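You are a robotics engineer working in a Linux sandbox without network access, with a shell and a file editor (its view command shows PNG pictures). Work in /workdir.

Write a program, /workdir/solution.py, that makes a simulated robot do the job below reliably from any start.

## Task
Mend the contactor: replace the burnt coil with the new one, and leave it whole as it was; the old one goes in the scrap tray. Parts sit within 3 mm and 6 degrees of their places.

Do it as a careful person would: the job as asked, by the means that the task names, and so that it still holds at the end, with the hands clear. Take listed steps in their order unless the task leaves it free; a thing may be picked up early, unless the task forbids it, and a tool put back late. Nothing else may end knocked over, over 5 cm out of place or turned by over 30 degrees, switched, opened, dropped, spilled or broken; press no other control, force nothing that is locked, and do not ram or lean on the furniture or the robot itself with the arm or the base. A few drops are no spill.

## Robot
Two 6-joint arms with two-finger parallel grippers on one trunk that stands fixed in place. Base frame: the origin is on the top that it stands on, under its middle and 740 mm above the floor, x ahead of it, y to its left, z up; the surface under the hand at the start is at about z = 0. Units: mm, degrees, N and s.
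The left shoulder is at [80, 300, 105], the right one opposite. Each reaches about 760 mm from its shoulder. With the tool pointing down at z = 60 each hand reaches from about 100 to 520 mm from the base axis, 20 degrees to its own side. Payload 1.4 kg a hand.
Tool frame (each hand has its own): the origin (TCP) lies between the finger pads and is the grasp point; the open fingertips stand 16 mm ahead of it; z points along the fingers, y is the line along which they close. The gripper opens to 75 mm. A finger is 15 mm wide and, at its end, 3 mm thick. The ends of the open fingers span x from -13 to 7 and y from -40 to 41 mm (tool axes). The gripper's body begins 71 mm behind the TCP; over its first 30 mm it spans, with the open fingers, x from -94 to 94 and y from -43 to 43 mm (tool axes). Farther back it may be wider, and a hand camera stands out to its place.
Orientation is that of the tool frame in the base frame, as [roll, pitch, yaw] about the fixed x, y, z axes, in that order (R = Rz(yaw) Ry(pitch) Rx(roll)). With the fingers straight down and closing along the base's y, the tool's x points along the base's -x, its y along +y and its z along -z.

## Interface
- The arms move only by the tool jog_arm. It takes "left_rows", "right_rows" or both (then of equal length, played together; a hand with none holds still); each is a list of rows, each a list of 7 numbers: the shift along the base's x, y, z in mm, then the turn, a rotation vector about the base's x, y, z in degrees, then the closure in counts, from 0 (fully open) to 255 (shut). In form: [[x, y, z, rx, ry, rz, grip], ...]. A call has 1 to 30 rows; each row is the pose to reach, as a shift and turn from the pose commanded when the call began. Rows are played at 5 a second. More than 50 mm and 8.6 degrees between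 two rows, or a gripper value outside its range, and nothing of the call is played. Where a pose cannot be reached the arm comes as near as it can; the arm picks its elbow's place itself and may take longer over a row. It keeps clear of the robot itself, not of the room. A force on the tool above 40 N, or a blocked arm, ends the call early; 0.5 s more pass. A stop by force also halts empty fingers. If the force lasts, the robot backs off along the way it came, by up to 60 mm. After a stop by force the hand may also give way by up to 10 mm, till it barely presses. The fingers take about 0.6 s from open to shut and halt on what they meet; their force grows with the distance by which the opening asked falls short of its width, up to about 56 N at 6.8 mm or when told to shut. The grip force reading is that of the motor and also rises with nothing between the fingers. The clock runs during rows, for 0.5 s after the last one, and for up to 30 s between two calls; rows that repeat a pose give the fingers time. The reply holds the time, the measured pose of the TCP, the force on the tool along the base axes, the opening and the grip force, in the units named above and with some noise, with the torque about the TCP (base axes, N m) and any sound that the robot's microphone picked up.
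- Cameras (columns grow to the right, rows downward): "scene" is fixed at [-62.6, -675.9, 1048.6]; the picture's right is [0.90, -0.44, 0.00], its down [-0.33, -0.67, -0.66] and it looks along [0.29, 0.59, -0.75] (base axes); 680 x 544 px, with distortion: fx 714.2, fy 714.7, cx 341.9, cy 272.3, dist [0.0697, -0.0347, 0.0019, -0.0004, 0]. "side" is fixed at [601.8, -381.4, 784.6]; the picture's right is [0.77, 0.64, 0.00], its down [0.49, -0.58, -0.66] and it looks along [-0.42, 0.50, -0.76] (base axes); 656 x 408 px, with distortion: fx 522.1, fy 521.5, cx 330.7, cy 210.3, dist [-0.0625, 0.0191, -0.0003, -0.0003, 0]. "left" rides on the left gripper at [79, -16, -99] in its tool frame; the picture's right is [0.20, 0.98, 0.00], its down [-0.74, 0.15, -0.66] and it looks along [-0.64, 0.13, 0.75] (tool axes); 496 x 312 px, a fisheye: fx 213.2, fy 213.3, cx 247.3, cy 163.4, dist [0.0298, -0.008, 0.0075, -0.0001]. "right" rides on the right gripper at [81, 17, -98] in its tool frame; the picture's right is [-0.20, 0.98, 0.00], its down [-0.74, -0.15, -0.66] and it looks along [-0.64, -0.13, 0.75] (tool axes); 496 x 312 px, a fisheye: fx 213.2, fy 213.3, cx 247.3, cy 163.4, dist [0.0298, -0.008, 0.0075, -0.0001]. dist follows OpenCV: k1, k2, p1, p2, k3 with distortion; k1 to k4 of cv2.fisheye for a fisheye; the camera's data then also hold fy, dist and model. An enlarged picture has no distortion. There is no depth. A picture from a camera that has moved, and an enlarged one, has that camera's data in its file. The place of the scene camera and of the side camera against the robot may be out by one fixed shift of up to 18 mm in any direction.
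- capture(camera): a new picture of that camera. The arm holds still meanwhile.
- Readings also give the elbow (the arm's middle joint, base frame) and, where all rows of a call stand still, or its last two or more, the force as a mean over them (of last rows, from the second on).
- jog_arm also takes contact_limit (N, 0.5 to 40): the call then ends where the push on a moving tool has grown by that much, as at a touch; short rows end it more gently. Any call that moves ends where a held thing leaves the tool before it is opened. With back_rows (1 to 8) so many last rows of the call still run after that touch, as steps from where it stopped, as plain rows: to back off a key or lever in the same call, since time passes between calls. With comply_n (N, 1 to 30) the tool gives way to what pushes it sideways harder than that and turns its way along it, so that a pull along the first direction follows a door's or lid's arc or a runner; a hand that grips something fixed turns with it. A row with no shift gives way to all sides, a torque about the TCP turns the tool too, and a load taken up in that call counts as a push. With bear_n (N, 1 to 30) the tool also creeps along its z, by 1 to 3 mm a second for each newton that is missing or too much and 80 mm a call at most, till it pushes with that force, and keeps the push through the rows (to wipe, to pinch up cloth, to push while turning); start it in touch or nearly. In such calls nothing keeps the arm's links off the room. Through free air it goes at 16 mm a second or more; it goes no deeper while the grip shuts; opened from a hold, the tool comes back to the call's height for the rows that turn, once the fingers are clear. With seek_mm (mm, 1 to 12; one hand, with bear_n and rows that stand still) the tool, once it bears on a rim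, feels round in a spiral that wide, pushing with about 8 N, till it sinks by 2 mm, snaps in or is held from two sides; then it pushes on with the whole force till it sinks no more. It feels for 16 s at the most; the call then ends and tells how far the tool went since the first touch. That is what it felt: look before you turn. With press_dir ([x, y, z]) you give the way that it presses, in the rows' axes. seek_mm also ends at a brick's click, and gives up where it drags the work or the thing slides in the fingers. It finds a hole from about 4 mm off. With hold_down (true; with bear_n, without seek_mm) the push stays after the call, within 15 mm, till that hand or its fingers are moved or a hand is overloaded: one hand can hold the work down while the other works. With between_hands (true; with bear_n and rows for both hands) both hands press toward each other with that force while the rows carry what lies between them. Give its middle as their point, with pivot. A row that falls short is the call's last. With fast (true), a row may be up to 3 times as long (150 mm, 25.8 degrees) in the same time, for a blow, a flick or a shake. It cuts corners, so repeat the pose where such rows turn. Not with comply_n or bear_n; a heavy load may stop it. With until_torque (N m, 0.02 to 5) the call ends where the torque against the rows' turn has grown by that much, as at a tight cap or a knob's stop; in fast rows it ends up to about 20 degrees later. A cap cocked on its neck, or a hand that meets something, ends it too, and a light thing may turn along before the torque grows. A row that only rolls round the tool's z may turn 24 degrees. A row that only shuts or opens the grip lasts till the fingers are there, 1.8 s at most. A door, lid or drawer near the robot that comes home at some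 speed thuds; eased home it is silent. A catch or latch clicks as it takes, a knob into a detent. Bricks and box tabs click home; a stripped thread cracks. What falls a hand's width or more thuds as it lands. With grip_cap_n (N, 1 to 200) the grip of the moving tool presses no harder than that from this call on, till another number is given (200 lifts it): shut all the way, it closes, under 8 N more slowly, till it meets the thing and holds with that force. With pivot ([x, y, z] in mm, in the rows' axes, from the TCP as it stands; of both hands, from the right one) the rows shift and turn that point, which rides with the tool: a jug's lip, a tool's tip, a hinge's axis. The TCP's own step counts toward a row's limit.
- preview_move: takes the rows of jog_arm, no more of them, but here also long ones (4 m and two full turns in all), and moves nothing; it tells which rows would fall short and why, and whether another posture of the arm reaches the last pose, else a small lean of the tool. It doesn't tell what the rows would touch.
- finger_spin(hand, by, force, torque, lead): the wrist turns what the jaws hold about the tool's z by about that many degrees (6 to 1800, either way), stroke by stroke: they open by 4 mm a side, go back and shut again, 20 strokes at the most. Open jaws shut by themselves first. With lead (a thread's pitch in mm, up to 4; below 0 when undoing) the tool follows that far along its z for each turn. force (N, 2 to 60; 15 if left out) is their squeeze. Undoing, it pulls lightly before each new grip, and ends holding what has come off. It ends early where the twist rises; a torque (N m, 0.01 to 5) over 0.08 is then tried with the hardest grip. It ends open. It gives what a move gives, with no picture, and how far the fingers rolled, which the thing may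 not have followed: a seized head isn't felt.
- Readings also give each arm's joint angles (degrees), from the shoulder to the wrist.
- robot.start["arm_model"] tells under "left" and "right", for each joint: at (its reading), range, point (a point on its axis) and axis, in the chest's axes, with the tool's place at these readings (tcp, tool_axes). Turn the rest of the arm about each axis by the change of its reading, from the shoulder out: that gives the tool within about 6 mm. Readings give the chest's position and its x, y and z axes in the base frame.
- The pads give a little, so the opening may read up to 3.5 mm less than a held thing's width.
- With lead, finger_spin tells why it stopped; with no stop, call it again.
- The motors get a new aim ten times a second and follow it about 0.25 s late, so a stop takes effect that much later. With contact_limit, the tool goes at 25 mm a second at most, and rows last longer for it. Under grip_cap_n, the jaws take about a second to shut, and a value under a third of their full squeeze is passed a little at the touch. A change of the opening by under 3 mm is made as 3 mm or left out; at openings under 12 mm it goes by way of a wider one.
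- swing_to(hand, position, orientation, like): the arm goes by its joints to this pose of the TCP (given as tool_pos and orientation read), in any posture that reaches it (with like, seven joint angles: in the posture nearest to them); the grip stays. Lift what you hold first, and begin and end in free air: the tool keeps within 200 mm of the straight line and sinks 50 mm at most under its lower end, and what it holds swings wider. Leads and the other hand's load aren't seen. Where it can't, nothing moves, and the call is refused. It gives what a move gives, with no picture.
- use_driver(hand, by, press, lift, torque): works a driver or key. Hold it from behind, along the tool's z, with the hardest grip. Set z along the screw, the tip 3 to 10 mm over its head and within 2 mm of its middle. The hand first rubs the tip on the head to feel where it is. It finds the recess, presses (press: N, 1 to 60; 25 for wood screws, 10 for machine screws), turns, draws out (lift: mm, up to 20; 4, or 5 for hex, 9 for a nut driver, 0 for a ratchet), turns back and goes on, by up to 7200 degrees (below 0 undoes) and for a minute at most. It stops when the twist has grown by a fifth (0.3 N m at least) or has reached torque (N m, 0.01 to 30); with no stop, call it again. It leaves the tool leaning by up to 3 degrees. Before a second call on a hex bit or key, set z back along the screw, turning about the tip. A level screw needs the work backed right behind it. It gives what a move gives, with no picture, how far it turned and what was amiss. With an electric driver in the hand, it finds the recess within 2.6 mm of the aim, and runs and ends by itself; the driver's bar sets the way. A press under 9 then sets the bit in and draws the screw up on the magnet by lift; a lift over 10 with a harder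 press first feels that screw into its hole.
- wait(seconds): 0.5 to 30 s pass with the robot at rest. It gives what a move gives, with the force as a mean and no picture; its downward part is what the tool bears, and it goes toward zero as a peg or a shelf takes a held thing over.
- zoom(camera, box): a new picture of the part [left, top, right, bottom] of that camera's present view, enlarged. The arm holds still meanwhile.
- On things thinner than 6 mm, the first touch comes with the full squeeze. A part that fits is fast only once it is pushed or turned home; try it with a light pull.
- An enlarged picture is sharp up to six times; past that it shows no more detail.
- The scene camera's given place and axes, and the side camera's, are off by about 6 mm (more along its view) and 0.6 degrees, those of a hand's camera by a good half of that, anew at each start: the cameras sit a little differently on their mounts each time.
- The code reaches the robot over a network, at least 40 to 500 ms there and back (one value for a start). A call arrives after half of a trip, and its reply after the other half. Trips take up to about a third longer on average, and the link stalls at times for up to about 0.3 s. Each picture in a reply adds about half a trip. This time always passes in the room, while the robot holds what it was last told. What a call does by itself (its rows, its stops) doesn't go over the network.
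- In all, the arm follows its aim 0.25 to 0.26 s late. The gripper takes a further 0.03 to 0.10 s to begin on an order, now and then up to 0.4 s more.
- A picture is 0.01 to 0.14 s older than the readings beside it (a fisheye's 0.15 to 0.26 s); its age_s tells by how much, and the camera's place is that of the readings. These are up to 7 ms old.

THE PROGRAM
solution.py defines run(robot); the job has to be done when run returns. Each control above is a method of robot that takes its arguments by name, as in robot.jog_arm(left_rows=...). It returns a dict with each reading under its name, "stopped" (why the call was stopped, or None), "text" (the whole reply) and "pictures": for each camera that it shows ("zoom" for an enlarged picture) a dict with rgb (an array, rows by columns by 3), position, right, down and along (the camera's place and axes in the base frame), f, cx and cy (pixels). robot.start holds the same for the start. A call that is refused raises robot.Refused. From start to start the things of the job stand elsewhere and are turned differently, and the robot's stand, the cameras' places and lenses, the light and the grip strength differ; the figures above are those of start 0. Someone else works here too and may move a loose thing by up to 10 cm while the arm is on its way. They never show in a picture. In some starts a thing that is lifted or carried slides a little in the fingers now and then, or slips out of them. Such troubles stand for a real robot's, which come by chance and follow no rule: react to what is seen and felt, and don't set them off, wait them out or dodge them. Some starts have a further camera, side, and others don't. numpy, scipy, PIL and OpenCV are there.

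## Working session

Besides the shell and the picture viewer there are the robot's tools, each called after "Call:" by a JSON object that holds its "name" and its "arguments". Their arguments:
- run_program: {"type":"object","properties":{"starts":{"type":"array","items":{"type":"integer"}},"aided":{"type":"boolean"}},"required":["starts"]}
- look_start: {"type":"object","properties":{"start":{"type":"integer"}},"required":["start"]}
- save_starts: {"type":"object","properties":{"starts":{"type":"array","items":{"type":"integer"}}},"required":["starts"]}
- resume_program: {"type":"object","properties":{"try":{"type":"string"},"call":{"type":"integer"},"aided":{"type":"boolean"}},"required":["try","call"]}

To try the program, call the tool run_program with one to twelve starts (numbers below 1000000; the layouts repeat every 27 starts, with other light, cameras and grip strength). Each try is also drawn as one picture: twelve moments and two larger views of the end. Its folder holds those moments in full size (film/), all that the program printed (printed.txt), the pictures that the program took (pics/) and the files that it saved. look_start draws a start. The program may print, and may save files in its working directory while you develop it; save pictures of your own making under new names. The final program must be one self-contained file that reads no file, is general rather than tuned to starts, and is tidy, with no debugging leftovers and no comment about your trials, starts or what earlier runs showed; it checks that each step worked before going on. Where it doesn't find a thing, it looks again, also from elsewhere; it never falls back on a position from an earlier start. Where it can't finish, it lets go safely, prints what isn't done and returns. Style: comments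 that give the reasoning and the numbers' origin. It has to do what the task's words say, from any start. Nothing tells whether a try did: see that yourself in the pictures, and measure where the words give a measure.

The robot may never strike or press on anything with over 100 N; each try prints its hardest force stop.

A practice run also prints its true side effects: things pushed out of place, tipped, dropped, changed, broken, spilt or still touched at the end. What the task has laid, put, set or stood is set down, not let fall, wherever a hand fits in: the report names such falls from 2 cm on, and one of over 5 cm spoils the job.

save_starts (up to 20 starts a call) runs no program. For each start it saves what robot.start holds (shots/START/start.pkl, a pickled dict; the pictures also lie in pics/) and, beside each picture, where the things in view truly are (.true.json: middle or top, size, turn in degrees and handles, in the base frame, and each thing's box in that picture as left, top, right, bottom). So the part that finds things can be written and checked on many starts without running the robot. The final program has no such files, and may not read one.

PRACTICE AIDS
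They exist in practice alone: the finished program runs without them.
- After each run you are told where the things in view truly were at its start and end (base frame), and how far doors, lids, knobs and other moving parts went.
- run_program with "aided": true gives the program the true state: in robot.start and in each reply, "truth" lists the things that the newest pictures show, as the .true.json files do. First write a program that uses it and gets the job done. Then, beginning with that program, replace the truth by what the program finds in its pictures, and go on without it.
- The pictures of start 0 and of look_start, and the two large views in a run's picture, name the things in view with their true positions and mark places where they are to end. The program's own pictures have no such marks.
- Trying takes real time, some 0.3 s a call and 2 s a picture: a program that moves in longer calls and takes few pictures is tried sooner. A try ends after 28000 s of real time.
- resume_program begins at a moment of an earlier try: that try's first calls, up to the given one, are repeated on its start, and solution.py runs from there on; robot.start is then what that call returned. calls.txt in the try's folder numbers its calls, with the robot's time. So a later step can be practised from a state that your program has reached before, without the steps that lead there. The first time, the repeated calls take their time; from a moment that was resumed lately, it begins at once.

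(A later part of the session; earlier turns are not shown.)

```bash
cd /workdir && cat src/e_hand.py src/f_bench.py
```

```text
# ----------------------------------------------------------------------------------------------
# A hand. Its readings are off by up to a centimetre and some degrees, so every sight of a known
# thing feeds a Kalman filter that holds the errors of the arm's foot, its joints and its tool.
# ----------------------------------------------------------------------------------------------

ERROR_SPREAD = np.r_[4, 4, 4, 1, 1, 1, [2] * 6, 3, 3, 3, 2, 2, 2]  # foot, joints, tool: 2 to 6 degrees in all
PLAY = 0.12  # degrees of backlash in a joint, which no reading shows
FRICTION = np.array([0.35, 0.5, 0.4, 0.65, 0.55, 0.55])  # degrees by which each joint trails its command
FULL_OPENING = 75.0


class Trouble(Exception):
    """A step did not go as planned; the caller looks afresh and tries again."""


def aimed(position, pitch=0.0, yaw=0.0):
    """The tool pointing down, then pitched forward and turned about the vertical."""
    return shift(*position) @ spin(0, 0, yaw) @ spin(0, 180 - pitch, 0)


class Hand:
    def __init__(self, robot, name, side):
        self.robot, self.name, self.side = robot, name, side
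        self.arm = Kinematics(robot.start, name)
        self.note(robot.start)
        self.command, self.grip = self.read, 0
        self.lens = WideView(robot.start["pictures"][name])
        self.listed_mount = self.mount = inv(self.read) @ self.lens.T
        self.error, self.doubt, self.q_seen = np.zeros(18), np.diag(ERROR_SPREAD ** 2.0), self.q
        self.lead, self.sag = FRICTION.copy(), np.zeros(6)
        self.mat = np.array(MAT, float)  # the mat's colour to this camera
        self.load, self.hold = None, None  # the part that it holds, and that part's pose in the tool's frame

    def note(self, reply):
        turn = Rotation.from_euler("xyz", reply[self.name + "_orientation"], degrees=True)
        self.read = pose(turn.as_matrix(), reply[self.name + "_tool_pos"])
        self.q = self.arm.joints(self.read)
        self.width = reply[self.name + "_grip_width"]
        self.force = np.array(reply[self.name + "_contact_force"])

    # -- where it truly is

    def tool_at(self, q, error=None):
        error = self.error if error is None else error
        return twist(error[:6]) @ self.arm.forward(q + error[6:12]) @ twist(error[12:])

    def joints_for(self, tools):
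        return self.arm.joints(inv(twist(self.error[:6])) @ tools @ inv(twist(self.error[12:]))) - self.error[6:12]

    def slack(self, q):
        """Degrees to the nearest joint limit; negative where out of reach."""
        room = np.minimum(q - self.arm.limits[:, 0], self.arm.limits[:, 1] - q)
        return np.nan_to_num(room.min(-1), nan=-90)

    @property
    def tool(self):
        return self.tool_at(self.q)

    @property
    def camera(self):
        return self.tool @ self.mount

    # -- seeing

    def zoom(self, points):
        """An enlarged view of these points of the room."""
        box = self.lens.box_for(apply(inv(self.camera), points))
        return self.placed(View(self.robot.zoom(camera=self.name, box=box)["pictures"]["zoom"]))

    def faces(self, point):
        return bool(self.lens.shows(apply(inv(self.camera), point)))

    def capture(self):
        view = self.placed(WideView(self.robot.capture(camera=self.name)["pictures"][self.name]))
        colours = view.smooth[:view.rgb.shape[0] // 2].reshape(-1, 3)  # the near half, where the mat prevails
        bluish = colours[(colours[:, 2] > 1.2 * colours[:, 0]) & (colours[:, 2] > 50)]
        if len(bluish) > 0.15 * len(colours):
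            self.mat = np.median(bluish, axis=0)
        return view

    def placed(self, view):
        """Takes the reading that comes with a picture, and gives the picture its true place."""
        self.read = view.T @ inv(self.listed_mount)
        self.q = self.arm.joints(self.read)
        # What the filter leaves out (backlash, flex) grows with the way that a joint has gone.
        way = np.abs(self.q - self.q_seen)
        self.doubt[6:12, 6:12] += np.diag(PLAY ** 2 + (0.012 * way) ** 2)
        view.T, self.q_seen = self.camera, self.q
        return view

    def find_mount(self):
        """The camera sits about 3 mm and 0.4 degrees off its listed place; the open fingers show where."""
        fingers = finger_shape(self.width)
        view = self.zoom(apply(self.tool, fingers.points))
        fit = Fit(view, fingers, inv(self.listed_mount), [3, 3, 3, 0.4, 0.4, 0.4], about=self.listed_mount)
        if fit.quality > 0.35:
            self.mount = inv(fit.T)
        return fit.quality > 0.35

    def in_front(self):
        """Fingers and load, as they stand before the camera."""
        scene = [(finger_shape(round(self.width)), inv(self.mount))]
        return scene + ([(self.load.shape, inv(self.mount) @ self.hold)] if self.load else [])

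    def measure(self, view, shape, T, freedom, others):
        """Fits a shape that should stand at T, give or take its freedom (six spreads, in the room's axes)."""
        about = inv(T) @ shift(*apply(T, shape.middle))
        guess = inv(self.camera) @ T
        J = np.array([untwist(inv(guess @ about) @ inv(self.tool_at(self.q, self.error + step) @ self.mount) @ T @ about)
                      for step in 0.01 * np.eye(18)]).T / 0.01
        spread = J @ self.doubt @ J.T + np.diag(np.square(freedom))
        scene = self.in_front() + [(other, inv(self.camera) @ place) for other, place in others]
        far = np.sqrt(np.trace(spread[:3, :3])) > 4
        fit = Fit(view, shape, guess, np.linalg.cholesky(spread), scene, about, wide=1 + far)
        gain = self.doubt @ J.T @ np.linalg.inv(spread)
        fit.error = self.error + gain @ untwist(inv(guess @ about) @ fit.T @ about)
        fit.doubt = self.doubt - gain @ (spread - np.linalg.inv(np.linalg.inv(spread) + fit.information)) @ gain.T
        fit.place = self.tool_at(self.q, fit.error) @ self.mount @ fit.T
        return fit

    def believe(self, fit):
        self.error, self.doubt = fit.error, (fit.doubt + fit.doubt.T) / 2

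    def anchor(self, move):
        """Moves the hand's idea of the room along the table, and leaves that much open till the next sight."""
        self.error[:6] = untwist(move @ twist(self.error[:6]))
        self.doubt[:6, :6] += np.diag(np.square([15, 15, 0, 0, 0, 2]))

    # -- moving

    def play(self, poses, **options):
        """Sends these poses (as the readings count them) as rows. Returns why it was stopped, if it was."""
        steps = np.vstack([line(a, b, 45, 8) for a, b in zip([self.command, *poses], poses)])
        for first in range(0, len(steps), 30):
            batch = steps[first:first + 30]
            rows = [[*map(float, between(self.command, T)), self.grip] for T in batch]
            self.reply = self.robot.jog_arm(**{self.name + "_rows": rows}, **options)
            self.note(self.reply)
            self.command = self.read if self.reply["stopped"] else batch[-1]
            if self.reply["stopped"]:
                return self.reply["stopped"]
        return None

    def follow(self, path, pace):
        """Goes through these joint angles at `pace` mm a row.

        Each joint's command runs ahead by its friction, and comes back at the end: the joint then rests
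        in the middle of its dead band, where it does not creep.
        """
        corners = np.vstack([self.q, path])
        tools = self.arm.forward(corners)
        way = np.r_[0, np.cumsum([max(size(d[:3]), 4 * size(d[3:]), 1e-6) for d in map(between, tools, tools[1:])])]
        count = int(np.ceil(1.3 * way[-1] / pace))
        k = np.arange(count + 1) / count
        eased = way[-1] * (k - 0.12 * np.sin(2 * np.pi * k))
        rows = np.array([np.interp(eased, way, joint) for joint in corners.T]).T
        sense = np.sign(np.diff(rows, axis=0)) * (np.ptp(corners, axis=0) > 0.07)
        led = rows[1:] + self.lead * sense
        stop = self.play(self.arm.forward(np.vstack([led, led[-1], led[-1], rows[-1]]) + self.sag))
        if stop:
            raise Trouble(stop)
        return sense[-1]

    def straight(self, goal, pace=8.0):
        """Goes along a straight line to a true pose; returns by how much it fell short."""
        path = self.joints_for(line(self.tool, goal))
        if self.slack(path).min() < -1:
            raise Trouble("out of reach")
        self.sense, self.aim = self.follow(path, pace), path[-1]
        return between(self.tool, goal)

    def learn(self):
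        """After a move in free air: what is left over corrects the friction and the sag that are allowed for."""
        miss = np.clip(self.aim - self.q, -0.5, 0.5)
        self.sag += 0.2 * miss * np.abs(self.sense)
        self.lead = np.clip(self.lead + 0.2 * miss * self.sense, 0.3 * FRICTION, 3 * FRICTION)

    def relax(self):
        """Takes the command back to where the tool is, so that it no longer pushes."""
        self.play([self.arm.forward(self.q + self.sag)])

    def open(self, width=FULL_OPENING):
        self.grip = int(round(255 * (1 - min(width / FULL_OPENING, 1))))
        self.load = None
        self.play([self.command] * 2)

    def shut(self, force):
        self.grip = 255
        self.play([self.command] * 6, grip_cap_n=force)


# ----------------------------------------------------------------------------------------------
# The bench: what stands where, and how things are found on it.
# ----------------------------------------------------------------------------------------------

CELL = 4  # mm; the chart of the table covers what the hands can reach and the leaflet behind it
CELLS = np.stack(np.meshgrid(np.arange(70, 760, CELL), np.arange(-620, 620, CELL), [0.0], indexing="ij"), -1)[:, :, 0]
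FIXED = (0.05, 0.05, 0.05, 0.02, 0.02, 0.02)  # freedom of the bolted base, in mm and degrees
SEATED = (1.5, 1.5, 1.5, 2, 2, 3)
STANDING = (4, 4, 0.7, 0.7, 0.7, 5)
ASKEW = (5, 5, 3, 5, 5, 8)
GOOD, SURE = 0.45, 0.7  # a true fit finds 70 to 99 % of the edges; a shape in a wrong lie can still find 60 %
PAD = np.array([-4.0, 0, 6])  # the middle of the pads' outer part, in the tool's frame


class Thing:
    def __init__(self, name, shape, T=None, bulk=None):
        self.name, self.shape, self.T = name, shape, T
        self.bulk = bulk or [solid for solid in shape.solids if np.ptp(solid.points, axis=0).min() > 1]
        self.rests = [shift(-shape.middle[0], -shape.middle[1], 0)]  # how it may lie, its middle over the origin
        self.symmetry = 180

    def distance(self, points):
        """No more than each point's distance from the thing, and negative inside it."""
        local = apply(inv(self.T), points)
        gap = np.maximum(self.shape.low - local, local - self.shape.high).max(-1)
        near = gap < 70
        if near.any():
            gap[near] = np.min([(local[near] @ solid.planes[:, :3].T + solid.planes[:, 3]).max(1)
                                for solid in self.bulk], axis=0)
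        return gap

    @property
    def middle(self):
        return apply(self.T, self.shape.middle)


class Part(Thing):
    """A loose part.

    seat is the height of its foot in the contactor, and entry how far above that it meets its guides.
    It is gripped at the height pad, across one of its widths (a dict by the turn of the fingers about
    its z), best with the hand pitched forward by pitch.
    """

    def __init__(self, name, shape, seat, entry, pad, widths, pitch, force=60, symmetry=180):
        hull = Solid(shape.hull, MAT, outlined=False)
        super().__init__(name, shape, bulk=[hull])
        self.seat, self.entry, self.force, self.symmetry = seat, entry, force, symmetry
        ways = [(turn, tilt) for turn in range(0, 360, 15) if turn % 180 in widths for tilt in range(-180, 180, 5)]
        self.grasps = np.array([aimed((0, 0, pad), tilt, turn) @ shift(*-PAD) for turn, tilt in ways])
        self.widths = np.array([widths[turn % 180] for turn, _ in ways])
        self.awkward = np.array([abs(tilt - pitch) / 10 for _, tilt in ways])
        steps = [np.linspace(a, b, int((b - a) / 10) + 2) for a, b in zip(shape.low, shape.high)]
        grid = np.stack(np.meshgrid(*steps), -1).reshape(-1, 3)
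        self.skin = grid[((grid == shape.low) | (grid == shape.high)).any(1)]
        # It can lie on each face of its hull that its middle stands over.
        for normal, offset in zip(hull.planes[:, :3], hull.planes[:, 3]):
            height = -(normal @ shape.middle + offset)
            others = np.sort(hull.planes[:, :3] @ (shape.middle + height * normal) + hull.planes[:, 3])[-2]
            if others < -0.8 and normal[2] > -0.99 and normal @ (1, 0.1, 0) > -0.01:
                turn = Rotation.align_vectors([(0, 0, -1), (1, 0.3, 0)], [normal, (1, 0.3, 0.1)], weights=[1e6, 1])[0]
                self.rests.append(pose(turn.as_matrix(), (0, 0, height)) @ shift(*-shape.middle))


def unlike(seen, colour):
    """0 for pixels of this colour, 1 for clearly different ones. Shade counts for little, hue for much."""
    shade = np.log((seen.sum(-1) + 30) / (np.sum(colour, -1) + 30))
    return 1 - np.exp(-((hue(seen) - hue(np.asarray(colour, float))) ** 2).sum(-1) / 0.07 ** 2 - (shade / 0.9) ** 2)


def patches(mask):
    """The connected patches of a mask of the chart, each as the points of its cells."""
    count, labels = cv2.connectedComponents(mask.astype(np.uint8))
    return [CELLS[labels == k] for k in range(1, count)]


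def box_about(centre, radius, height):
    return np.array([(centre[0] + radius * np.cos(a), centre[1] + radius * np.sin(a), z)
                     for a in np.radians(np.arange(0, 360, 45)) for z in (0, height)])


class Bench:
    def __init__(self):
        # Entries: the core's top is 26 mm over the coil's seat, the coil's ring 3 mm high, the carrier's
        # middle leg 14 mm long and the cover's guide walls 40 mm high. The coil's pad keeps the fingertips
        # over the base's rim. The wrist can only lift the cover clear when pitched by 20 degrees or more.
        self.old = Part("burnt coil", OLD_COIL, 20, 26, 19.5, {0: 46, 90: 38}, 20)
        self.new = Part("new coil", NEW_COIL, 20, 26, 19.5, {0: 46, 90: 38}, 20)
        self.spring = Part("spring", SPRING, 48, 3, 12, dict.fromkeys(range(0, 180, 15), 30), 15, force=20, symmetry=15)
        self.carrier = Part("carrier", CARRIER, 54, 14, 31, {0: 40}, 15, symmetry=360)
        self.cover = Part("cover", COVER, 24, 40, 55, {0: 56}, 20, symmetry=360)
        self.parts = [self.old, self.new, self.spring, self.carrier, self.cover]
        self.base, self.tray = Thing("base", BASE), Thing("scrap tray", TRAY)
        # The chart gives the leaflet's place to about 15 mm, so it gets that much more room.
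        self.leaflet = Thing("leaflet", Shape([Solid(LEAFLET.hull * (1.15, 1.07, 1.02), WHITE, False)]))
        self.things = [self.base, self.tray, self.leaflet, Thing("robot", STAND, np.eye(4)), *self.parts]
        self.clutter = []  # whatever else stands on the table
        self.sights = []  # wide views, each with the hand's mat colour and what that hand had before its camera
        self.bare = np.zeros(CELLS.shape[:2], bool)

    def seat(self, part):
        return self.base.T @ shift(0, 0, part.seat)

    def standing(self, but=None):
        return [thing for thing in self.things + self.clutter if thing.T is not None and thing is not but]

    def scene(self, but=None):
        return [(thing.shape, thing.T) for thing in self.standing(but)]

    def clearance(self, points, but=None):
        return np.min([thing.distance(points) for thing in self.standing(but)], axis=0)

    # -- the chart

    def glance(self, hand):
        self.sights.append((hand.capture(), hand.mat, hand.in_front()))

    def colours(self, view, mat, height=0):
        """The colour that a view shows at each cell, in the light that makes the mat look as listed."""
        X = apply(inv(view.T), CELLS + (0, 0, height))
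        uv = view.pixels(X).astype(np.float32)
        return cv2.remap(view.smooth, uv[..., 0], uv[..., 1], cv2.INTER_LINEAR) * (MAT / mat), view.shows(X), X

    def yellow_patches(self, height):
        """Yellow things in the newest sight, largest first, as they would lie at this height."""
        seen, shown, _ = self.colours(*self.sights[-1][:2], height)
        yellow = shown & (seen[..., 1] > 1.7 * seen[..., 2] + 10) & (np.abs(seen[..., 0] / (seen[..., 1] + 1) - 1.15) < 0.3)
        return sorted(patches(cv2.morphologyEx(yellow.astype(np.uint8), cv2.MORPH_CLOSE, np.ones((3, 3)))), key=len)[::-1]

    def chart(self):
        """Marks the bare mat, and returns the patches that neither it nor a known thing accounts for."""
        self.bare[:], self.clutter = False, []
        open_to_view = np.zeros_like(self.bare)
        for view, mat, in_front in self.sights:
            seen, shown, X = self.colours(view, mat)
            hidden = np.zeros_like(shown)
            scene = in_front + [(shape, inv(view.T) @ T) for shape, T in self.scene()]
            hidden[shown] = trace(scene, X[shown] / X[shown][:, 2:])[3] >= 0
            shade = seen.sum(-1) / sum(MAT)
            self.bare |= shown & ~hidden & (np.linalg.norm(hue(seen) - hue(np.array(MAT)), axis=-1) < 0.04) & (shade > 0.4)
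            open_to_view |= shown & (cv2.dilate(hidden.astype(np.uint8), np.ones((5, 5))) == 0)
        odd = cv2.morphologyEx((open_to_view & ~self.bare).astype(np.uint8), cv2.MORPH_OPEN, np.ones((4, 4)))
        # A larger patch is the table's edge, and a farther one is out of the hands' way.
        found = [patch for patch in patches(odd) if np.ptp(patch, axis=0).max() < 260 and patch[:, 0].min() < 580]
        self.clutter = [Thing("something", Shape([Solid(np.vstack([patch, patch + (0, 0, 55)]), GREY, False)]), np.eye(4))
                        for patch in found]
        return found

    def place_leaflet(self):
        """Its foot is a rectangle without bare mat inside and with much of it along the front and the ends."""
        best, middle = 0, np.array(self.bare.shape[::-1]) / 2
        depth, length = (int(side / CELL) for side in (LEAFLET.high - LEAFLET.low)[:2])
        for angle in range(-40, 41):
            M = cv2.getRotationMatrix2D(tuple(middle), -angle, 1)
            bare = cv2.warpAffine(self.bare.astype(np.float32), M, self.bare.shape[::-1])
            inner, outer = (cv2.boxFilter(bare, -1, (length + 2 * band, depth + 2 * band), normalize=False,
                                          borderType=cv2.BORDER_CONSTANT) for band in (0, 3))
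            score = outer - 2 * inner
            if score.max() > best:
                row, column = np.unravel_index(score.argmax(), score.shape)
                column, row = cv2.invertAffineTransform(M) @ (column, row, 1)
                best = score.max()
                self.leaflet.T = shift(*(CELLS[0, 0] + (CELL * row, CELL * column, 0))) @ spin(0, 0, angle)

    # -- single things

    def recognise(self, hand, thing, centre, reach, rests):
        """Looks for a thing within reach of a point. Returns a fit, or None.

        Its picture in each lie and heading is slid over a close view; the best few matches are then fitted.
        """
        radius = size(thing.shape.high - thing.shape.low) / 2
        view = hand.zoom(box_about(centre, reach + 0.7 * radius, thing.shape.high[2]))
        n = 124
        seen = cv2.resize(view.smooth, (n, n), interpolation=cv2.INTER_AREA) * (MAT / hand.mat)
        uv = (np.stack(np.meshgrid(np.arange(n), np.arange(n)), -1).reshape(-1, 2) + 0.5) * np.array(view.rgb.shape[1::-1]) / n - 0.5
        rays, others = view.rays(uv), self.scene(but=thing)
        _, behind, _, which = trace([(shape, inv(view.T) @ T) for shape, T in others] + hand.in_front(), rays)
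        usable = ((which < 0) | ((which == 0) & (self.base.T is not None))).reshape(n, n)
        unexplained, gains, matches = unlike(seen, behind.reshape(n, n, 3)), {}, []
        for rest in rests:
            middle = np.r_[centre[:2], apply(rest, thing.shape.middle)[2]]
            anchor = np.abs(uv - view.pixels(apply(inv(view.T), middle))).sum(1).argmin()
            places = view.on_level(uv, middle[2])
            for turn in range(0, 180 if rest is thing.rests[0] and thing.shape is not WHOLE else 360, 15):
                T = spin(0, 0, turn) @ rest
                _, colour, _, hit = trace([(thing.shape, inv(view.T) @ shift(*centre[:2], 0) @ T)], rays)
                score = np.zeros((n, n))
                for c in map(tuple, np.unique(colour[hit == 0], axis=0)):
                    if c not in gains:
                        gains[c] = ((unexplained - unlike(seen, c)) * usable).astype(np.float32)
                    mask = ((colour == c).all(1) & (hit == 0)).reshape(n, n).astype(np.float32)
                    score += cv2.filter2D(gains[c], -1, mask, anchor=(int(anchor % n), int(anchor // n)),
                                          borderType=cv2.BORDER_CONSTANT)
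                score = np.where(np.linalg.norm(places - middle, axis=1) < reach, score.ravel(), 0)
                if score.max() > 0.1 * (hit == 0).sum():
                    matches.append((score.max(), shift(*places[score.argmax(), :2], 0) @ T))
        freedom = ASKEW if len(rests) > 1 else (6, 6, 0.5, 0.3, 0.3, 8)
        fits = [hand.measure(view, thing.shape, T, freedom, others) for _, T in sorted(matches, key=lambda m: -m[0])[:4]]
        best = max(fits, key=lambda fit: fit.quality, default=None)
        if best is None or best.quality < GOOD:
            return None
        view = hand.zoom(apply(best.place, thing.shape.hull))
        fit = hand.measure(view, thing.shape, best.place, freedom, others)
        return fit if fit.quality > SURE else None
```

```bash
cd /workdir && cat src/g_planner.py
```

```text
# ----------------------------------------------------------------------------------------------
# Planning: which hand, which grasp, where to set a part down, and the way there.
# ----------------------------------------------------------------------------------------------

FREE_AIR = 12  # mm kept between a travelling hand, or its load, and anything else


def hand_balls(side):
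    """Centres and radii of balls that fill the gripper's body, the camera on its stick and the wrist."""
    return np.array([(x, y, -86, 20) for x in (-76, -48, -20, 4) for y in (-46, -15, 15, 46)]
                    + [(30, -5 * side, -92, 12), (55, -11 * side, -95, 12), (79, -16 * side, -99, 20)]
                    + [(-44, 0, z, 45) for z in (-130, -170, -210, -250)], float)


@lru_cache(maxsize=None)
def finger_points(width):
    return Shape(finger_shape(width).solids, step=4).points


def carried(tools, points):
    """Points of the tool's frame, for each of an array of tool poses."""
    return points @ tools[:, :3, :3].transpose(0, 2, 1) + tools[:, None, :3, 3]


def raised(T, height):
    return shift(0, 0, height) @ T


def opening(width):
    """The fingers' opening for taking or leaving something: 10 mm free on each side."""
    return round(min(width + 20, FULL_OPENING))


class Planner:
    def __init__(self, bench, hands):
        self.bench, self.hands = bench, hands

    @property
    def spare(self):
        """A grasp is chosen with 1.5 mm and 1.5 degrees to spare, as the part never sits quite as planned."""
        return 0 if any(hand.load for hand in self.hands) else 1.5

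    def room(self, points, but=None):
        """For each pose, the least distance of these points from the table and the things."""
        return np.minimum(self.bench.clearance(points, but), points[..., 2])

    def body_room(self, hand, q):
        balls, links = hand_balls(hand.side), hand.arm.links(q)
        forearm = np.linspace(*hand.arm.points[2:4], 6)
        centres = np.concatenate([carried(hand.tool_at(q), balls[:, :3]), carried(links[2], forearm)], axis=1)
        return (self.room(centres) - np.r_[balls[:, 3], [50] * 6]).min(1)

    def strain(self, hand, q):
        """What a posture costs: nearness to a joint's limit, a stretched elbow, a wrist turned far."""
        slack = hand.slack(q)
        cost = (np.maximum(10 - slack, 0) / 3 + np.maximum(45 - q[..., 2], 0) / 8
                + (q[..., 5] / 60) ** 2 + ((q[..., 4] - 90) / 40) ** 2)
        return np.where((slack > 1.5 + self.spare) & (q[..., 2] > 15 + 4 * self.spare), cost, np.inf)

    def column(self, hand, part, T, grasp, width):
        """How far a hand must rise from this grasp to be in free air, empty and loaded.

        None where the straight way up and down is blocked or out of reach.
        """
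        was, part.T = part.T, T
        try:
            lifts = np.arange(0, 135, 5)
            tools = np.array([raised(T @ grasp, lift) for lift in lifts])
            q = hand.joints_for(tools)
            reach = np.cumprod(np.isfinite(self.strain(hand, q))).sum()
            if reach < 3:
                return None
            tools, q = tools[:reach], q[:reach]
            body = self.body_room(hand, q)
            if body[0] < 2 + 2 * self.spare:
                return None
            wide, shut = (self.room(carried(tools, finger_points(w)), part).min(1) for w in (opening(width), round(width)))
            gap = np.linspace((0, -37, 16), (0, 37, 16), 9)
            over = part.distance(carried(tools, np.vstack([gap, finger_points(opening(width))]))).min(1)
            load = self.room(carried(tools, apply(inv(grasp), part.skin)), part).min(1)
        finally:
            part.T = was
        tops = [np.min(rooms, axis=0) >= FREE_AIR for rooms in ((body, wide, over), (body, shut, load))]
        if not all(top.any() for top in tops):
            return None
        way = slice(0, max(top.argmax() for top in tops) + 1)
        if body[way].min() < 2 + 2 * self.spare or min(wide[way].min(), shut[way].min()) < self.spare - 0.5:
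            return None
        return [lifts[top.argmax()] for top in tops]

    def grasps(self, part, T):
        """Every (cost, hand, grasp, width) within reach for the part at T, cheapest first."""
        tools = T @ part.grasps
        usable = np.flatnonzero((tools[:, 2, 2] < -0.6) & (np.abs(tools[:, 2, 1]) < 0.45))
        found = []
        for hand in self.hands:
            cost = self.strain(hand, hand.joints_for(tools[usable])) + part.awkward[usable]
            found += [(c, hand, part.grasps[k], part.widths[k]) for c, k in zip(cost, usable) if np.isfinite(c)]
        return sorted(found, key=lambda choice: choice[0])

    def spots(self, part):
        """Places of bare mat with room for the part and the fingers, and what each costs."""
        bench, radius = self.bench, size((part.shape.high - part.shape.low)[:2]) / 2
        bare = CELL * cv2.distanceTransform(np.pad(bench.bare, 1).astype(np.uint8), cv2.DIST_L2, 5)[1:-1, 1:-1]
        points = CELLS[::6, ::6][bare[::6, ::6] > radius + 12]
        gap = bench.clearance(points + (0, 0, 4), but=part) - radius
        offset = apply(inv(bench.base.T), points)
        # Close by, but not crowded, and not where the camera hangs while a hand is in the contactor.
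        cost = (np.linalg.norm(offset, axis=1) / 60 + np.maximum(90 - gap, 0) / 10
                + 4 * ((np.abs(offset[:, 1]) < 90) & (offset[:, 0] > -220)) + np.maximum(offset[:, 0] - 30, 0) / 30)
        return points[gap > 25], cost[gap > 25]

    def goals(self, part, place, lie):
        """Poses of the part, with their costs, for a place: its seat, the tray or the table."""
        if place == "seat":
            goals = [self.bench.seat(part) @ spin(0, 0, turn) for turn in range(0, 360, part.symmetry)]
            return np.array(goals), np.zeros(len(goals))
        if place == "tray":
            goals = [self.bench.tray.T @ shift(0, 0, 3) @ spin(0, 0, turn) @ lie for turn in range(0, 360, 15)]
            return np.array(goals), np.zeros(len(goals))
        points, cost = self.spots(part)
        turned = np.array([spin(0, 0, turn) @ lie for turn in range(0, 360, 30)])
        goals = np.tile(turned, (len(points), 1, 1))
        goals[:, :3, 3] += np.repeat(points, len(turned), axis=0)
        return goals, np.repeat(cost, len(turned))

    def destination(self, hand, part, grasp, width, goals, suits=None):
        """The cheapest of these goals that the hand reaches with this grasp, as (cost, pose), or None."""
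        goals, cost = goals
        if len(goals):
            cost = cost + self.strain(hand, hand.joints_for(goals @ grasp))
            tried = 0
            for k in np.argsort(cost)[:np.isfinite(cost).sum()]:
                if suits is None or suits(goals[k]):
                    if self.column(hand, part, goals[k], grasp, width):
                        return cost[k], goals[k]
                    tried += 1
                    if tried == 25:
                        break
        return None

    def stages(self, part, place):
        """Where the part may go next, best first, as (place, goals, test): its goal, or a stop on the way."""
        upright = part.rests[0]
        yield place, self.goals(part, place, upright), None
        table = self.goals(part, "table", upright)
        if place != "table":
            # From the stop, some hand must be able to finish the way with one grasp.
            final, finishing = self.goals(part, place, upright), []
            for _, hand, grasp, width in self.grasps(part, final[0][0]) + self.grasps(part, final[0][len(final[0]) // 2]):
                if sum(other[0] is hand for other in finishing) < 4 and self.destination(hand, part, grasp, width, final):
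                    finishing.append((hand, grasp, width))
            cost = table[1] + np.min([self.strain(hand, hand.joints_for(table[0] @ grasp)) for hand, grasp, _ in finishing]
                                     or [np.full(len(table[0]), np.inf)], axis=0)
            yield "table", (table[0], cost), lambda T: any(self.column(hand, part, T, *rest) for hand, *rest in finishing)
        yield "table", table, None

    def taking(self, part, place):
        """The hand and grasp with which the part comes nearest to its place, as (hand, grasp, width)."""
        choices, free = self.grasps(part, part.T), {}
        for _, goals, suits in self.stages(part, place):
            found = []
            for k, (cost, hand, grasp, width) in enumerate(choices[:150]):
                if k not in free:
                    free[k] = self.column(hand, part, part.T, grasp, width)
                end = free[k] and self.destination(hand, part, grasp, width, goals, suits)
                if end:
                    found.append((cost + end[0], k))
                if len(found) == 5:
                    break
            if found:
                return choices[min(found)[1]][1:]
        raise Trouble(f"no hand can get at the {part.name}")

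    def leaving(self, hand, place):
        """Where the hand takes its load, as (place, pose)."""
        for where, goals, suits in self.stages(hand.load, place):
            end = self.destination(hand, hand.load, inv(hand.hold), hand.width, goals, suits)
            if end:
                return where, end[1]
        raise Trouble(f"there is no place for the {hand.load.name}")

    def route(self, hand, goal):
        """Joint angles along a free way to these: direct, or else as low and as short as can be found."""
        points = finger_points(round(hand.width))[::2]
        if hand.load:
            points = np.vstack([points, apply(hand.hold, hand.load.skin)])

        def room(q):
            return np.minimum(self.room(carried(hand.tool_at(q), points)).min(1), self.body_room(hand, q))

        def via(T, offset):
            """The posture for a shifted pose; at its limit the wrist stops, and the tool pitches forward."""
            q = hand.joints_for(shift(*offset) @ T)
            return np.clip(q, hand.arm.limits[:, 0] + 2, hand.arm.limits[:, 1] - 2)
        ends = np.array([hand.q, goal])
        needed = min(FREE_AIR, room(ends).min()) - 2
        start, end = hand.tool_at(ends)
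        half, ways = hand.tool_at(ends.mean(0)), [ends]
        for height in min(start[2, 3], end[2, 3]) + np.array([0, 15, 30, 50, 75, 100, 130, 170, 220]):
            up = [via(T, (0, 0, max(height - T[2, 3], 0))) for T in (start, end)]
            for x, y in [(0, 0)] + [(r * a, r * b) for r in (70, 140) for a, b in ((1, 0), (-1, 0), (0, 1), (0, -1))]:
                ways.append(np.array([hand.q, up[0], via(half, (x, y, height - half[2, 3])), up[1], goal]))

        def cost(way):
            tools = hand.tool_at(way)[:, :3, 3]
            return np.linalg.norm(np.diff(tools, axis=0), axis=1).sum() + tools[:, 2].max()
        for way in sorted((way for way in ways if np.isfinite(way).all()), key=cost):
            # 1.5 degrees of a joint move the tool by about 10 mm.
            path = np.vstack([np.linspace(a, b, int(np.abs(b - a).max() / 1.5) + 2)[1:] for a, b in zip(way, way[1:])])
            if room(path[::4]).min() >= needed and room(path).min() >= needed:
                return path
        raise Trouble("no free way")
```

```bash
cd /workdir && cat src/h_job.py
```

```text
# ----------------------------------------------------------------------------------------------
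# The job.
# ----------------------------------------------------------------------------------------------

# Lookouts of the left hand (mirrored for the right): position, pitch, yaw. The first is also where a hand
# waits. The first three are over 5 cm above the contactor and short of the leaflet, wherever those stand.
LOOKOUTS = [((220, 300, 165), 0, -25), ((230, 150, 190), 8, -10), ((220, 190, 185), 8, -60),
            ((340, 300, 200), 15, -55), ((210, 360, 165), 0, 35)]
SAFE_LOOKOUTS = range(3)


def gap_between(shape, A, B):
    """How far the corners of a shape at A are from those at B: sideways at its foot, and in height."""
    foot = np.array([(x, y, 0) for x in (shape.low[0], shape.high[0]) for y in (shape.low[1], shape.high[1])])
    gap = apply(A, foot) - apply(B, foot)
    return np.linalg.norm(gap[:, :2], axis=1).max(), gap[:, 2].mean()


def like(part, T, other):
    """The pose T, turned about the part's axis to the other's heading as far as that leaves the part the same."""
    turn = heading(inv(T) @ other)
    return T @ spin(0, 0, turn if part.symmetry < 90 else part.symmetry * round(turn / part.symmetry))


class Job:
    def __init__(self, robot):
        self.hands = [Hand(robot, "left", 1), Hand(robot, "right", -1)]
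        self.bench = Bench()
        self.planner = Planner(self.bench, self.hands)
        self.busy = None  # the hand that is away from its first lookout
        self.way_up = None  # while that hand is down among things: the pose from which it came

    # -- getting about

    def lookout(self, hand, k):
        (x, y, z), pitch, yaw = LOOKOUTS[k]
        return hand.arm.joints(aimed((x, hand.side * y, z), pitch, hand.side * yaw))

    def travel(self, hand, q):
        """Takes a hand to a posture in free air. Only one hand is out over the work at a time."""
        if self.busy is not hand:
            self.withdraw()
        self.busy = hand
        hand.follow(self.planner.route(hand, q), 20 if hand.load else 32)

    def withdraw(self):
        if self.busy:
            self.travel(self.busy, self.lookout(self.busy, 0))
        self.busy = None

    # -- looking

    def look(self, hand, thing=None, freedom=STANDING):
        """One close view: corrects the hand by the base, and measures its load and this thing anew.

        Returns whether the thing was seen where it should be.
        """
        bench, load = self.bench, hand.load
        plate = apply(bench.base.T, BASE.hull)
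        with_base = (thing is None and load is None) or size((hand.tool[:3, 3] - bench.base.middle)[:2]) < 70
        points = [plate] if with_base else []
        points += [apply(thing.T, thing.shape.hull)] if thing else []
        points += [apply(hand.tool @ hand.hold, load.shape.hull)] if load else []
        view = hand.zoom(np.vstack(points))
        if load:
            self.check_load(hand, view)
        if with_base:
            fit = hand.measure(view, BASE, bench.base.T, FIXED, bench.scene(but=bench.base))
            if fit.quality > GOOD:
                hand.believe(fit)
            elif thing is None:
                return False
        if thing:
            fit = hand.measure(view, thing.shape, thing.T, freedom, bench.scene(but=thing))
            if fit.quality <= GOOD:
                return False
            hand.believe(fit)
            thing.T = fit.place
        return True

    def check_load(self, hand, view):
        """Measures how the part sits in the fingers. It can slide along the pads and turn between them."""
        part, fingers = hand.load, hand.in_front()[:1]
        for spread in ((1.5, 0.7, 1.5, 1.5, 2, 1.5), (6, 1, 6, 3, 10, 3)):
            fit = Fit(view, part.shape, inv(hand.mount) @ hand.hold, spread, fingers, inv(hand.hold) @ shift(*PAD))
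            if fit.quality > GOOD:
                hand.hold = hand.mount @ fit.T
                return
        raise Trouble(f"the {part.name} is not seen in the fingers")

    def survey(self):
        """Finds the contactor, the leaflet, the tray and the new coil, and charts the bare mat."""
        bench = self.bench
        for hand in self.hands:
            hand.follow(hand.arm.joints(line(hand.read, hand.arm.forward(self.lookout(hand, 0)))), 32)
            hand.find_mount()
            hand.open(12)  # nearly shut, the fingers hide least
        places = [self.find_contactor(hand) for hand in self.hands]
        if size(between(*places)[:3]) > 120 or size(between(*places)[3:]) > 20:
            raise Trouble("the hands do not agree on where the contactor is")
        # Each hand errs in its own way. The room's frame is laid halfway, and both hands are tied to it.
        middle = moved(places[0], between(*places) / 2)
        bench.base.T = shift(*middle[:2, 3], 0) @ spin(0, 0, heading(middle))
        for hand, place in zip(self.hands, places):
            hand.anchor(bench.base.T @ spin(0, 0, -heading(place)) @ shift(*-place[:2, 3], 0))
        for part in (bench.old, bench.spring, bench.carrier, bench.cover):
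            part.T = bench.seat(part)
        bench.sights.clear()
        for hand in self.hands:
            for k in (0, 1):
                self.view_from(hand, k)
        self.withdraw()
        bench.chart()
        bench.place_leaflet()
        for thing in (bench.tray, bench.new):
            self.find(thing, fresh=False)

    def find_contactor(self, hand):
        """Its fault label, 18 x 80 mm of yellow, gives it away; so do the leaflet's drawings, till they are fitted."""
        bench, whole = self.bench, Thing("contactor", WHOLE)
        for k in SAFE_LOOKOUTS:
            self.travel(hand, self.lookout(hand, k))
            bench.glance(hand)
            labels = [patch.mean(0) for patch in bench.yellow_patches(8) if 15 < len(patch) < 250]
            for label in sorted(labels, key=size)[:4]:
                fit = bench.recognise(hand, whole, label, 80, whole.rests)
                if fit:
                    hand.believe(fit)
                    return fit.place
        raise Trouble("the contactor was not found")

    def view_from(self, hand, k):
        self.travel(hand, self.lookout(hand, k))
        if not hand.load and hand.width > 20:
            hand.open(12)
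        self.look(hand)
        self.bench.glance(hand)

    def find(self, thing, fresh=True):
        """Looks for a thing wherever the chart has an odd patch, and from ever more lookouts."""
        bench, last = self.bench, thing.T
        thing.T = None
        if fresh:
            bench.sights.clear()
        for k in range(len(LOOKOUTS)):
            for hand in self.hands:
                if fresh or k > 1:
                    self.view_from(hand, k)
                centres = [patch.mean(0) for patch in bench.chart()]
                bench.clutter, clutter = [], bench.clutter
                for centre in filter(hand.faces, centres):
                    fit = bench.recognise(hand, thing, centre, 40, thing.rests[:1])
                    if fit:
                        hand.believe(fit)
                        thing.T = fit.place
                        bench.chart()
                        return
                bench.clutter = clutter
        raise Trouble(f"the {thing.name} was not found")

    # -- taking and putting

    def is_in(self, part, place):
        """Whether the part, as last seen, is in this place."""
        bench = self.bench
        if place == "seat":
            goal = like(part, bench.seat(part), part.T)
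            gap = between(goal, part.T)
            return size(gap[:2]) < 1.8 and abs(gap[2]) < 1.5 and size(gap[3:]) < 4
        if place == "tray":
            x, y, z = apply(inv(bench.tray.T), part.middle)
            return abs(x) < 50 and abs(y) < 35 and z < 30
        return bench.base.distance(apply(part.T, part.skin)).min() > 5

    def steer(self, hand, shape, now, goal, tolerance, thing=None, freedom=None):
        """Looks and corrects till now() is within tolerance of goal(); both are poses of this shape.

        The joints stick and slip by about half a millimetre, so this is a matter of trying till it fits.
        """
        for attempt in range(12):
            if not self.look(hand, thing, freedom):
                raise Trouble("lost sight of the work")
            sideways, height = gap_between(shape, now(), goal())
            if sideways < tolerance * (1 + attempt / 8) and abs(height) < 1 + tolerance:
                return
            hand.straight(goal() @ inv(now()) @ hand.tool, pace=5)
            hand.learn()
        raise Trouble("the hand does not settle")

    def take(self, part, place):
        """Grips the part and lifts it into free air. Returns early where it has been moved meanwhile."""
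        hand, grasp, width = self.planner.taking(part, place)
        planned, freedom = part.T, SEATED if self.is_in(part, "seat") else STANDING
        empty, loaded = self.planner.column(hand, part, planned, grasp, width)
        self.travel(hand, hand.joints_for(raised(planned @ grasp, empty)))
        hand.open(opening(width))
        if not self.look(hand, part, freedom):
            self.find(part)
            return
        if gap_between(part.shape, like(part, planned, part.T), part.T)[0] > 8:
            return
        # The grasp keeps the planned heading, which matters where the part is round.
        def target():
            return like(part, part.T, planned)
        hand.straight(raised(target() @ grasp, empty))
        self.way_up = raised(target() @ grasp, empty)
        if size(hand.straight(raised(target() @ grasp, 1))[:3]) > 5:
            raise Trouble(f"the fingers met something beside the {part.name}")
        self.steer(hand, part.shape, lambda: hand.tool @ inv(grasp), target, 1.2, part, SEATED)
        hand.shut(part.force)
        if abs(hand.width - width) > 4:
            raise Trouble(f"the fingers did not close on the {part.name}")
        hand.load, hand.hold, part.T = part, inv(hand.tool) @ part.T, None
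        start = hand.tool
        self.way_up = raised(start, loaded)
        # A tight part needs up to 25 N, which the soft arm (0.7 N a mm) gives at some 35 mm of lead.
        hand.straight(raised(start, 7), pace=4)
        while hand.tool[2, 3] < start[2, 3] + 4.5:
            if hand.play([raised(hand.command, 4)] * 2) or hand.command[2, 3] > hand.read[2, 3] + 65:
                raise Trouble(f"the {part.name} does not come free")
        hand.straight(self.way_up, pace=6)
        self.way_up = None
        self.look(hand)

    def put(self, hand, place):
        """Takes the load to this place, or to a stop on the way, and leaves it there."""
        part = hand.load
        where, goal = self.planner.leaving(hand, place)
        empty, loaded = self.planner.column(hand, part, goal, inv(hand.hold), hand.width)
        self.travel(hand, hand.joints_for(raised(goal, loaded) @ inv(hand.hold)))
        if where == "tray":
            tray, planned = self.bench.tray, self.bench.tray.T
            if not self.look(hand, tray):
                self.find(tray)
                return
            if gap_between(tray.shape, planned, tray.T)[0] > 10:
                return
            goal = tray.T @ inv(planned) @ goal
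        elif where == "table":
            self.look(hand)
        self.way_up = raised(goal, loaded) @ inv(hand.hold)
        if where == "seat":
            self.insert(hand, goal, loaded)
        else:
            self.set_down(hand, goal)
        part.T = hand.tool @ hand.hold
        self.way_up = raised(hand.tool, empty)
        hand.open(opening(hand.width))
        hand.straight(self.way_up)
        self.way_up = None
        if not self.look(hand, part, SEATED):
            self.find(part)

    def lower(self, hand, goal, step):
        """Lowers the load by a step on its way to goal. Returns how far it fell short of that step."""
        height = (hand.tool @ hand.hold)[2, 3] - goal[2, 3] - step
        return -hand.straight(raised(like(hand.load, goal, hand.tool @ hand.hold), height) @ inv(hand.hold), pace=4)[2]

    def set_down(self, hand, goal):
        """Goes down till the table holds the part back. A step of 4 mm presses with about 5 N."""
        hand.straight(raised(goal, 6) @ inv(hand.hold))
        held_back = 0
        for _ in range(10):
            held_back = held_back + 1 if self.lower(hand, goal, 4) > 2.6 else 0
            if held_back == 2:
                break
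        height = (hand.tool @ hand.hold)[2, 3] - goal[2, 3]
        if held_back < 2 or height > 9:
            raise Trouble(f"the {hand.load.name} does not stand on the table")
        hand.relax()

    def insert(self, hand, seat, top):
        """Lines the part up just over its guides, lets it down and checks that it has got home."""
        part = hand.load

        def now():
            return hand.tool @ hand.hold
        for height, tolerance in ((top, 2), (part.entry + 2.5, 0.5)):
            self.steer(hand, part.shape, now, lambda: raised(like(part, seat, now()), height), tolerance)
        held_back = 0
        while held_back < 2:
            height = now()[2, 3] - seat[2, 3]
            if height < -4:
                raise Trouble(f"the {part.name} finds no seat")
            step = 5 if height > part.entry - 4 else max(height - 8, 4)
            held_back = held_back + 1 if self.lower(hand, seat, step) > step - 1.4 else 0
        if part is self.bench.cover and now()[2, 3] - seat[2, 3] < 10:
            self.press(hand)
        hand.relax()
        self.look(hand)
        if now()[2, 3] - seat[2, 3] > 1.5:
            raise Trouble(f"the {part.name} stops short of its seat")

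    def press(self, hand):
        """The cover snaps on with 25 N at most."""
        hand.play([hand.command] * 15, bear_n=28, press_dir=[0, 0, -1])
        hand.command = hand.read

    def recover(self):
        """After a trouble: backs out the way the hand came, and finds out whether it still has its load."""
        hand = self.busy
        if hand is None:
            return
        part = hand.load
        hand.relax()
        if part and abs(hand.width - part.widths).min() > 4:
            part.T = hand.tool @ hand.hold
            hand.open()
        elif not part and hand.grip == 255:
            hand.open()
        if self.way_up is not None:
            up, self.way_up = self.way_up, None
            hand.straight(raised(hand.tool, max(up[2, 3] - hand.tool[2, 3], 0)))

    def bring(self, part, place):
        """Gets a part to a place, whatever state things are in."""
        for _ in range(16):
            try:
                holder = next((hand for hand in self.hands if hand.load), None)
                if holder:
                    self.put(holder, place)
                elif part.T is None:
                    self.find(part)
                elif self.is_in(part, place):
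                    return
                else:
                    self.take(part, place)
            except Trouble as trouble:
                print(f"{part.name}: {trouble}; trying again")
                self.recover()
        raise Trouble(f"the {part.name} could not be brought to the {place}")

    def run(self):
        self.survey()
        bench = self.bench
        for part, place in ((bench.cover, "table"), (bench.carrier, "table"), (bench.spring, "table"), (bench.old, "tray"),
                            (bench.new, "seat"), (bench.spring, "seat"), (bench.carrier, "seat"), (bench.cover, "seat")):
            self.bring(part, place)
        self.withdraw()
```

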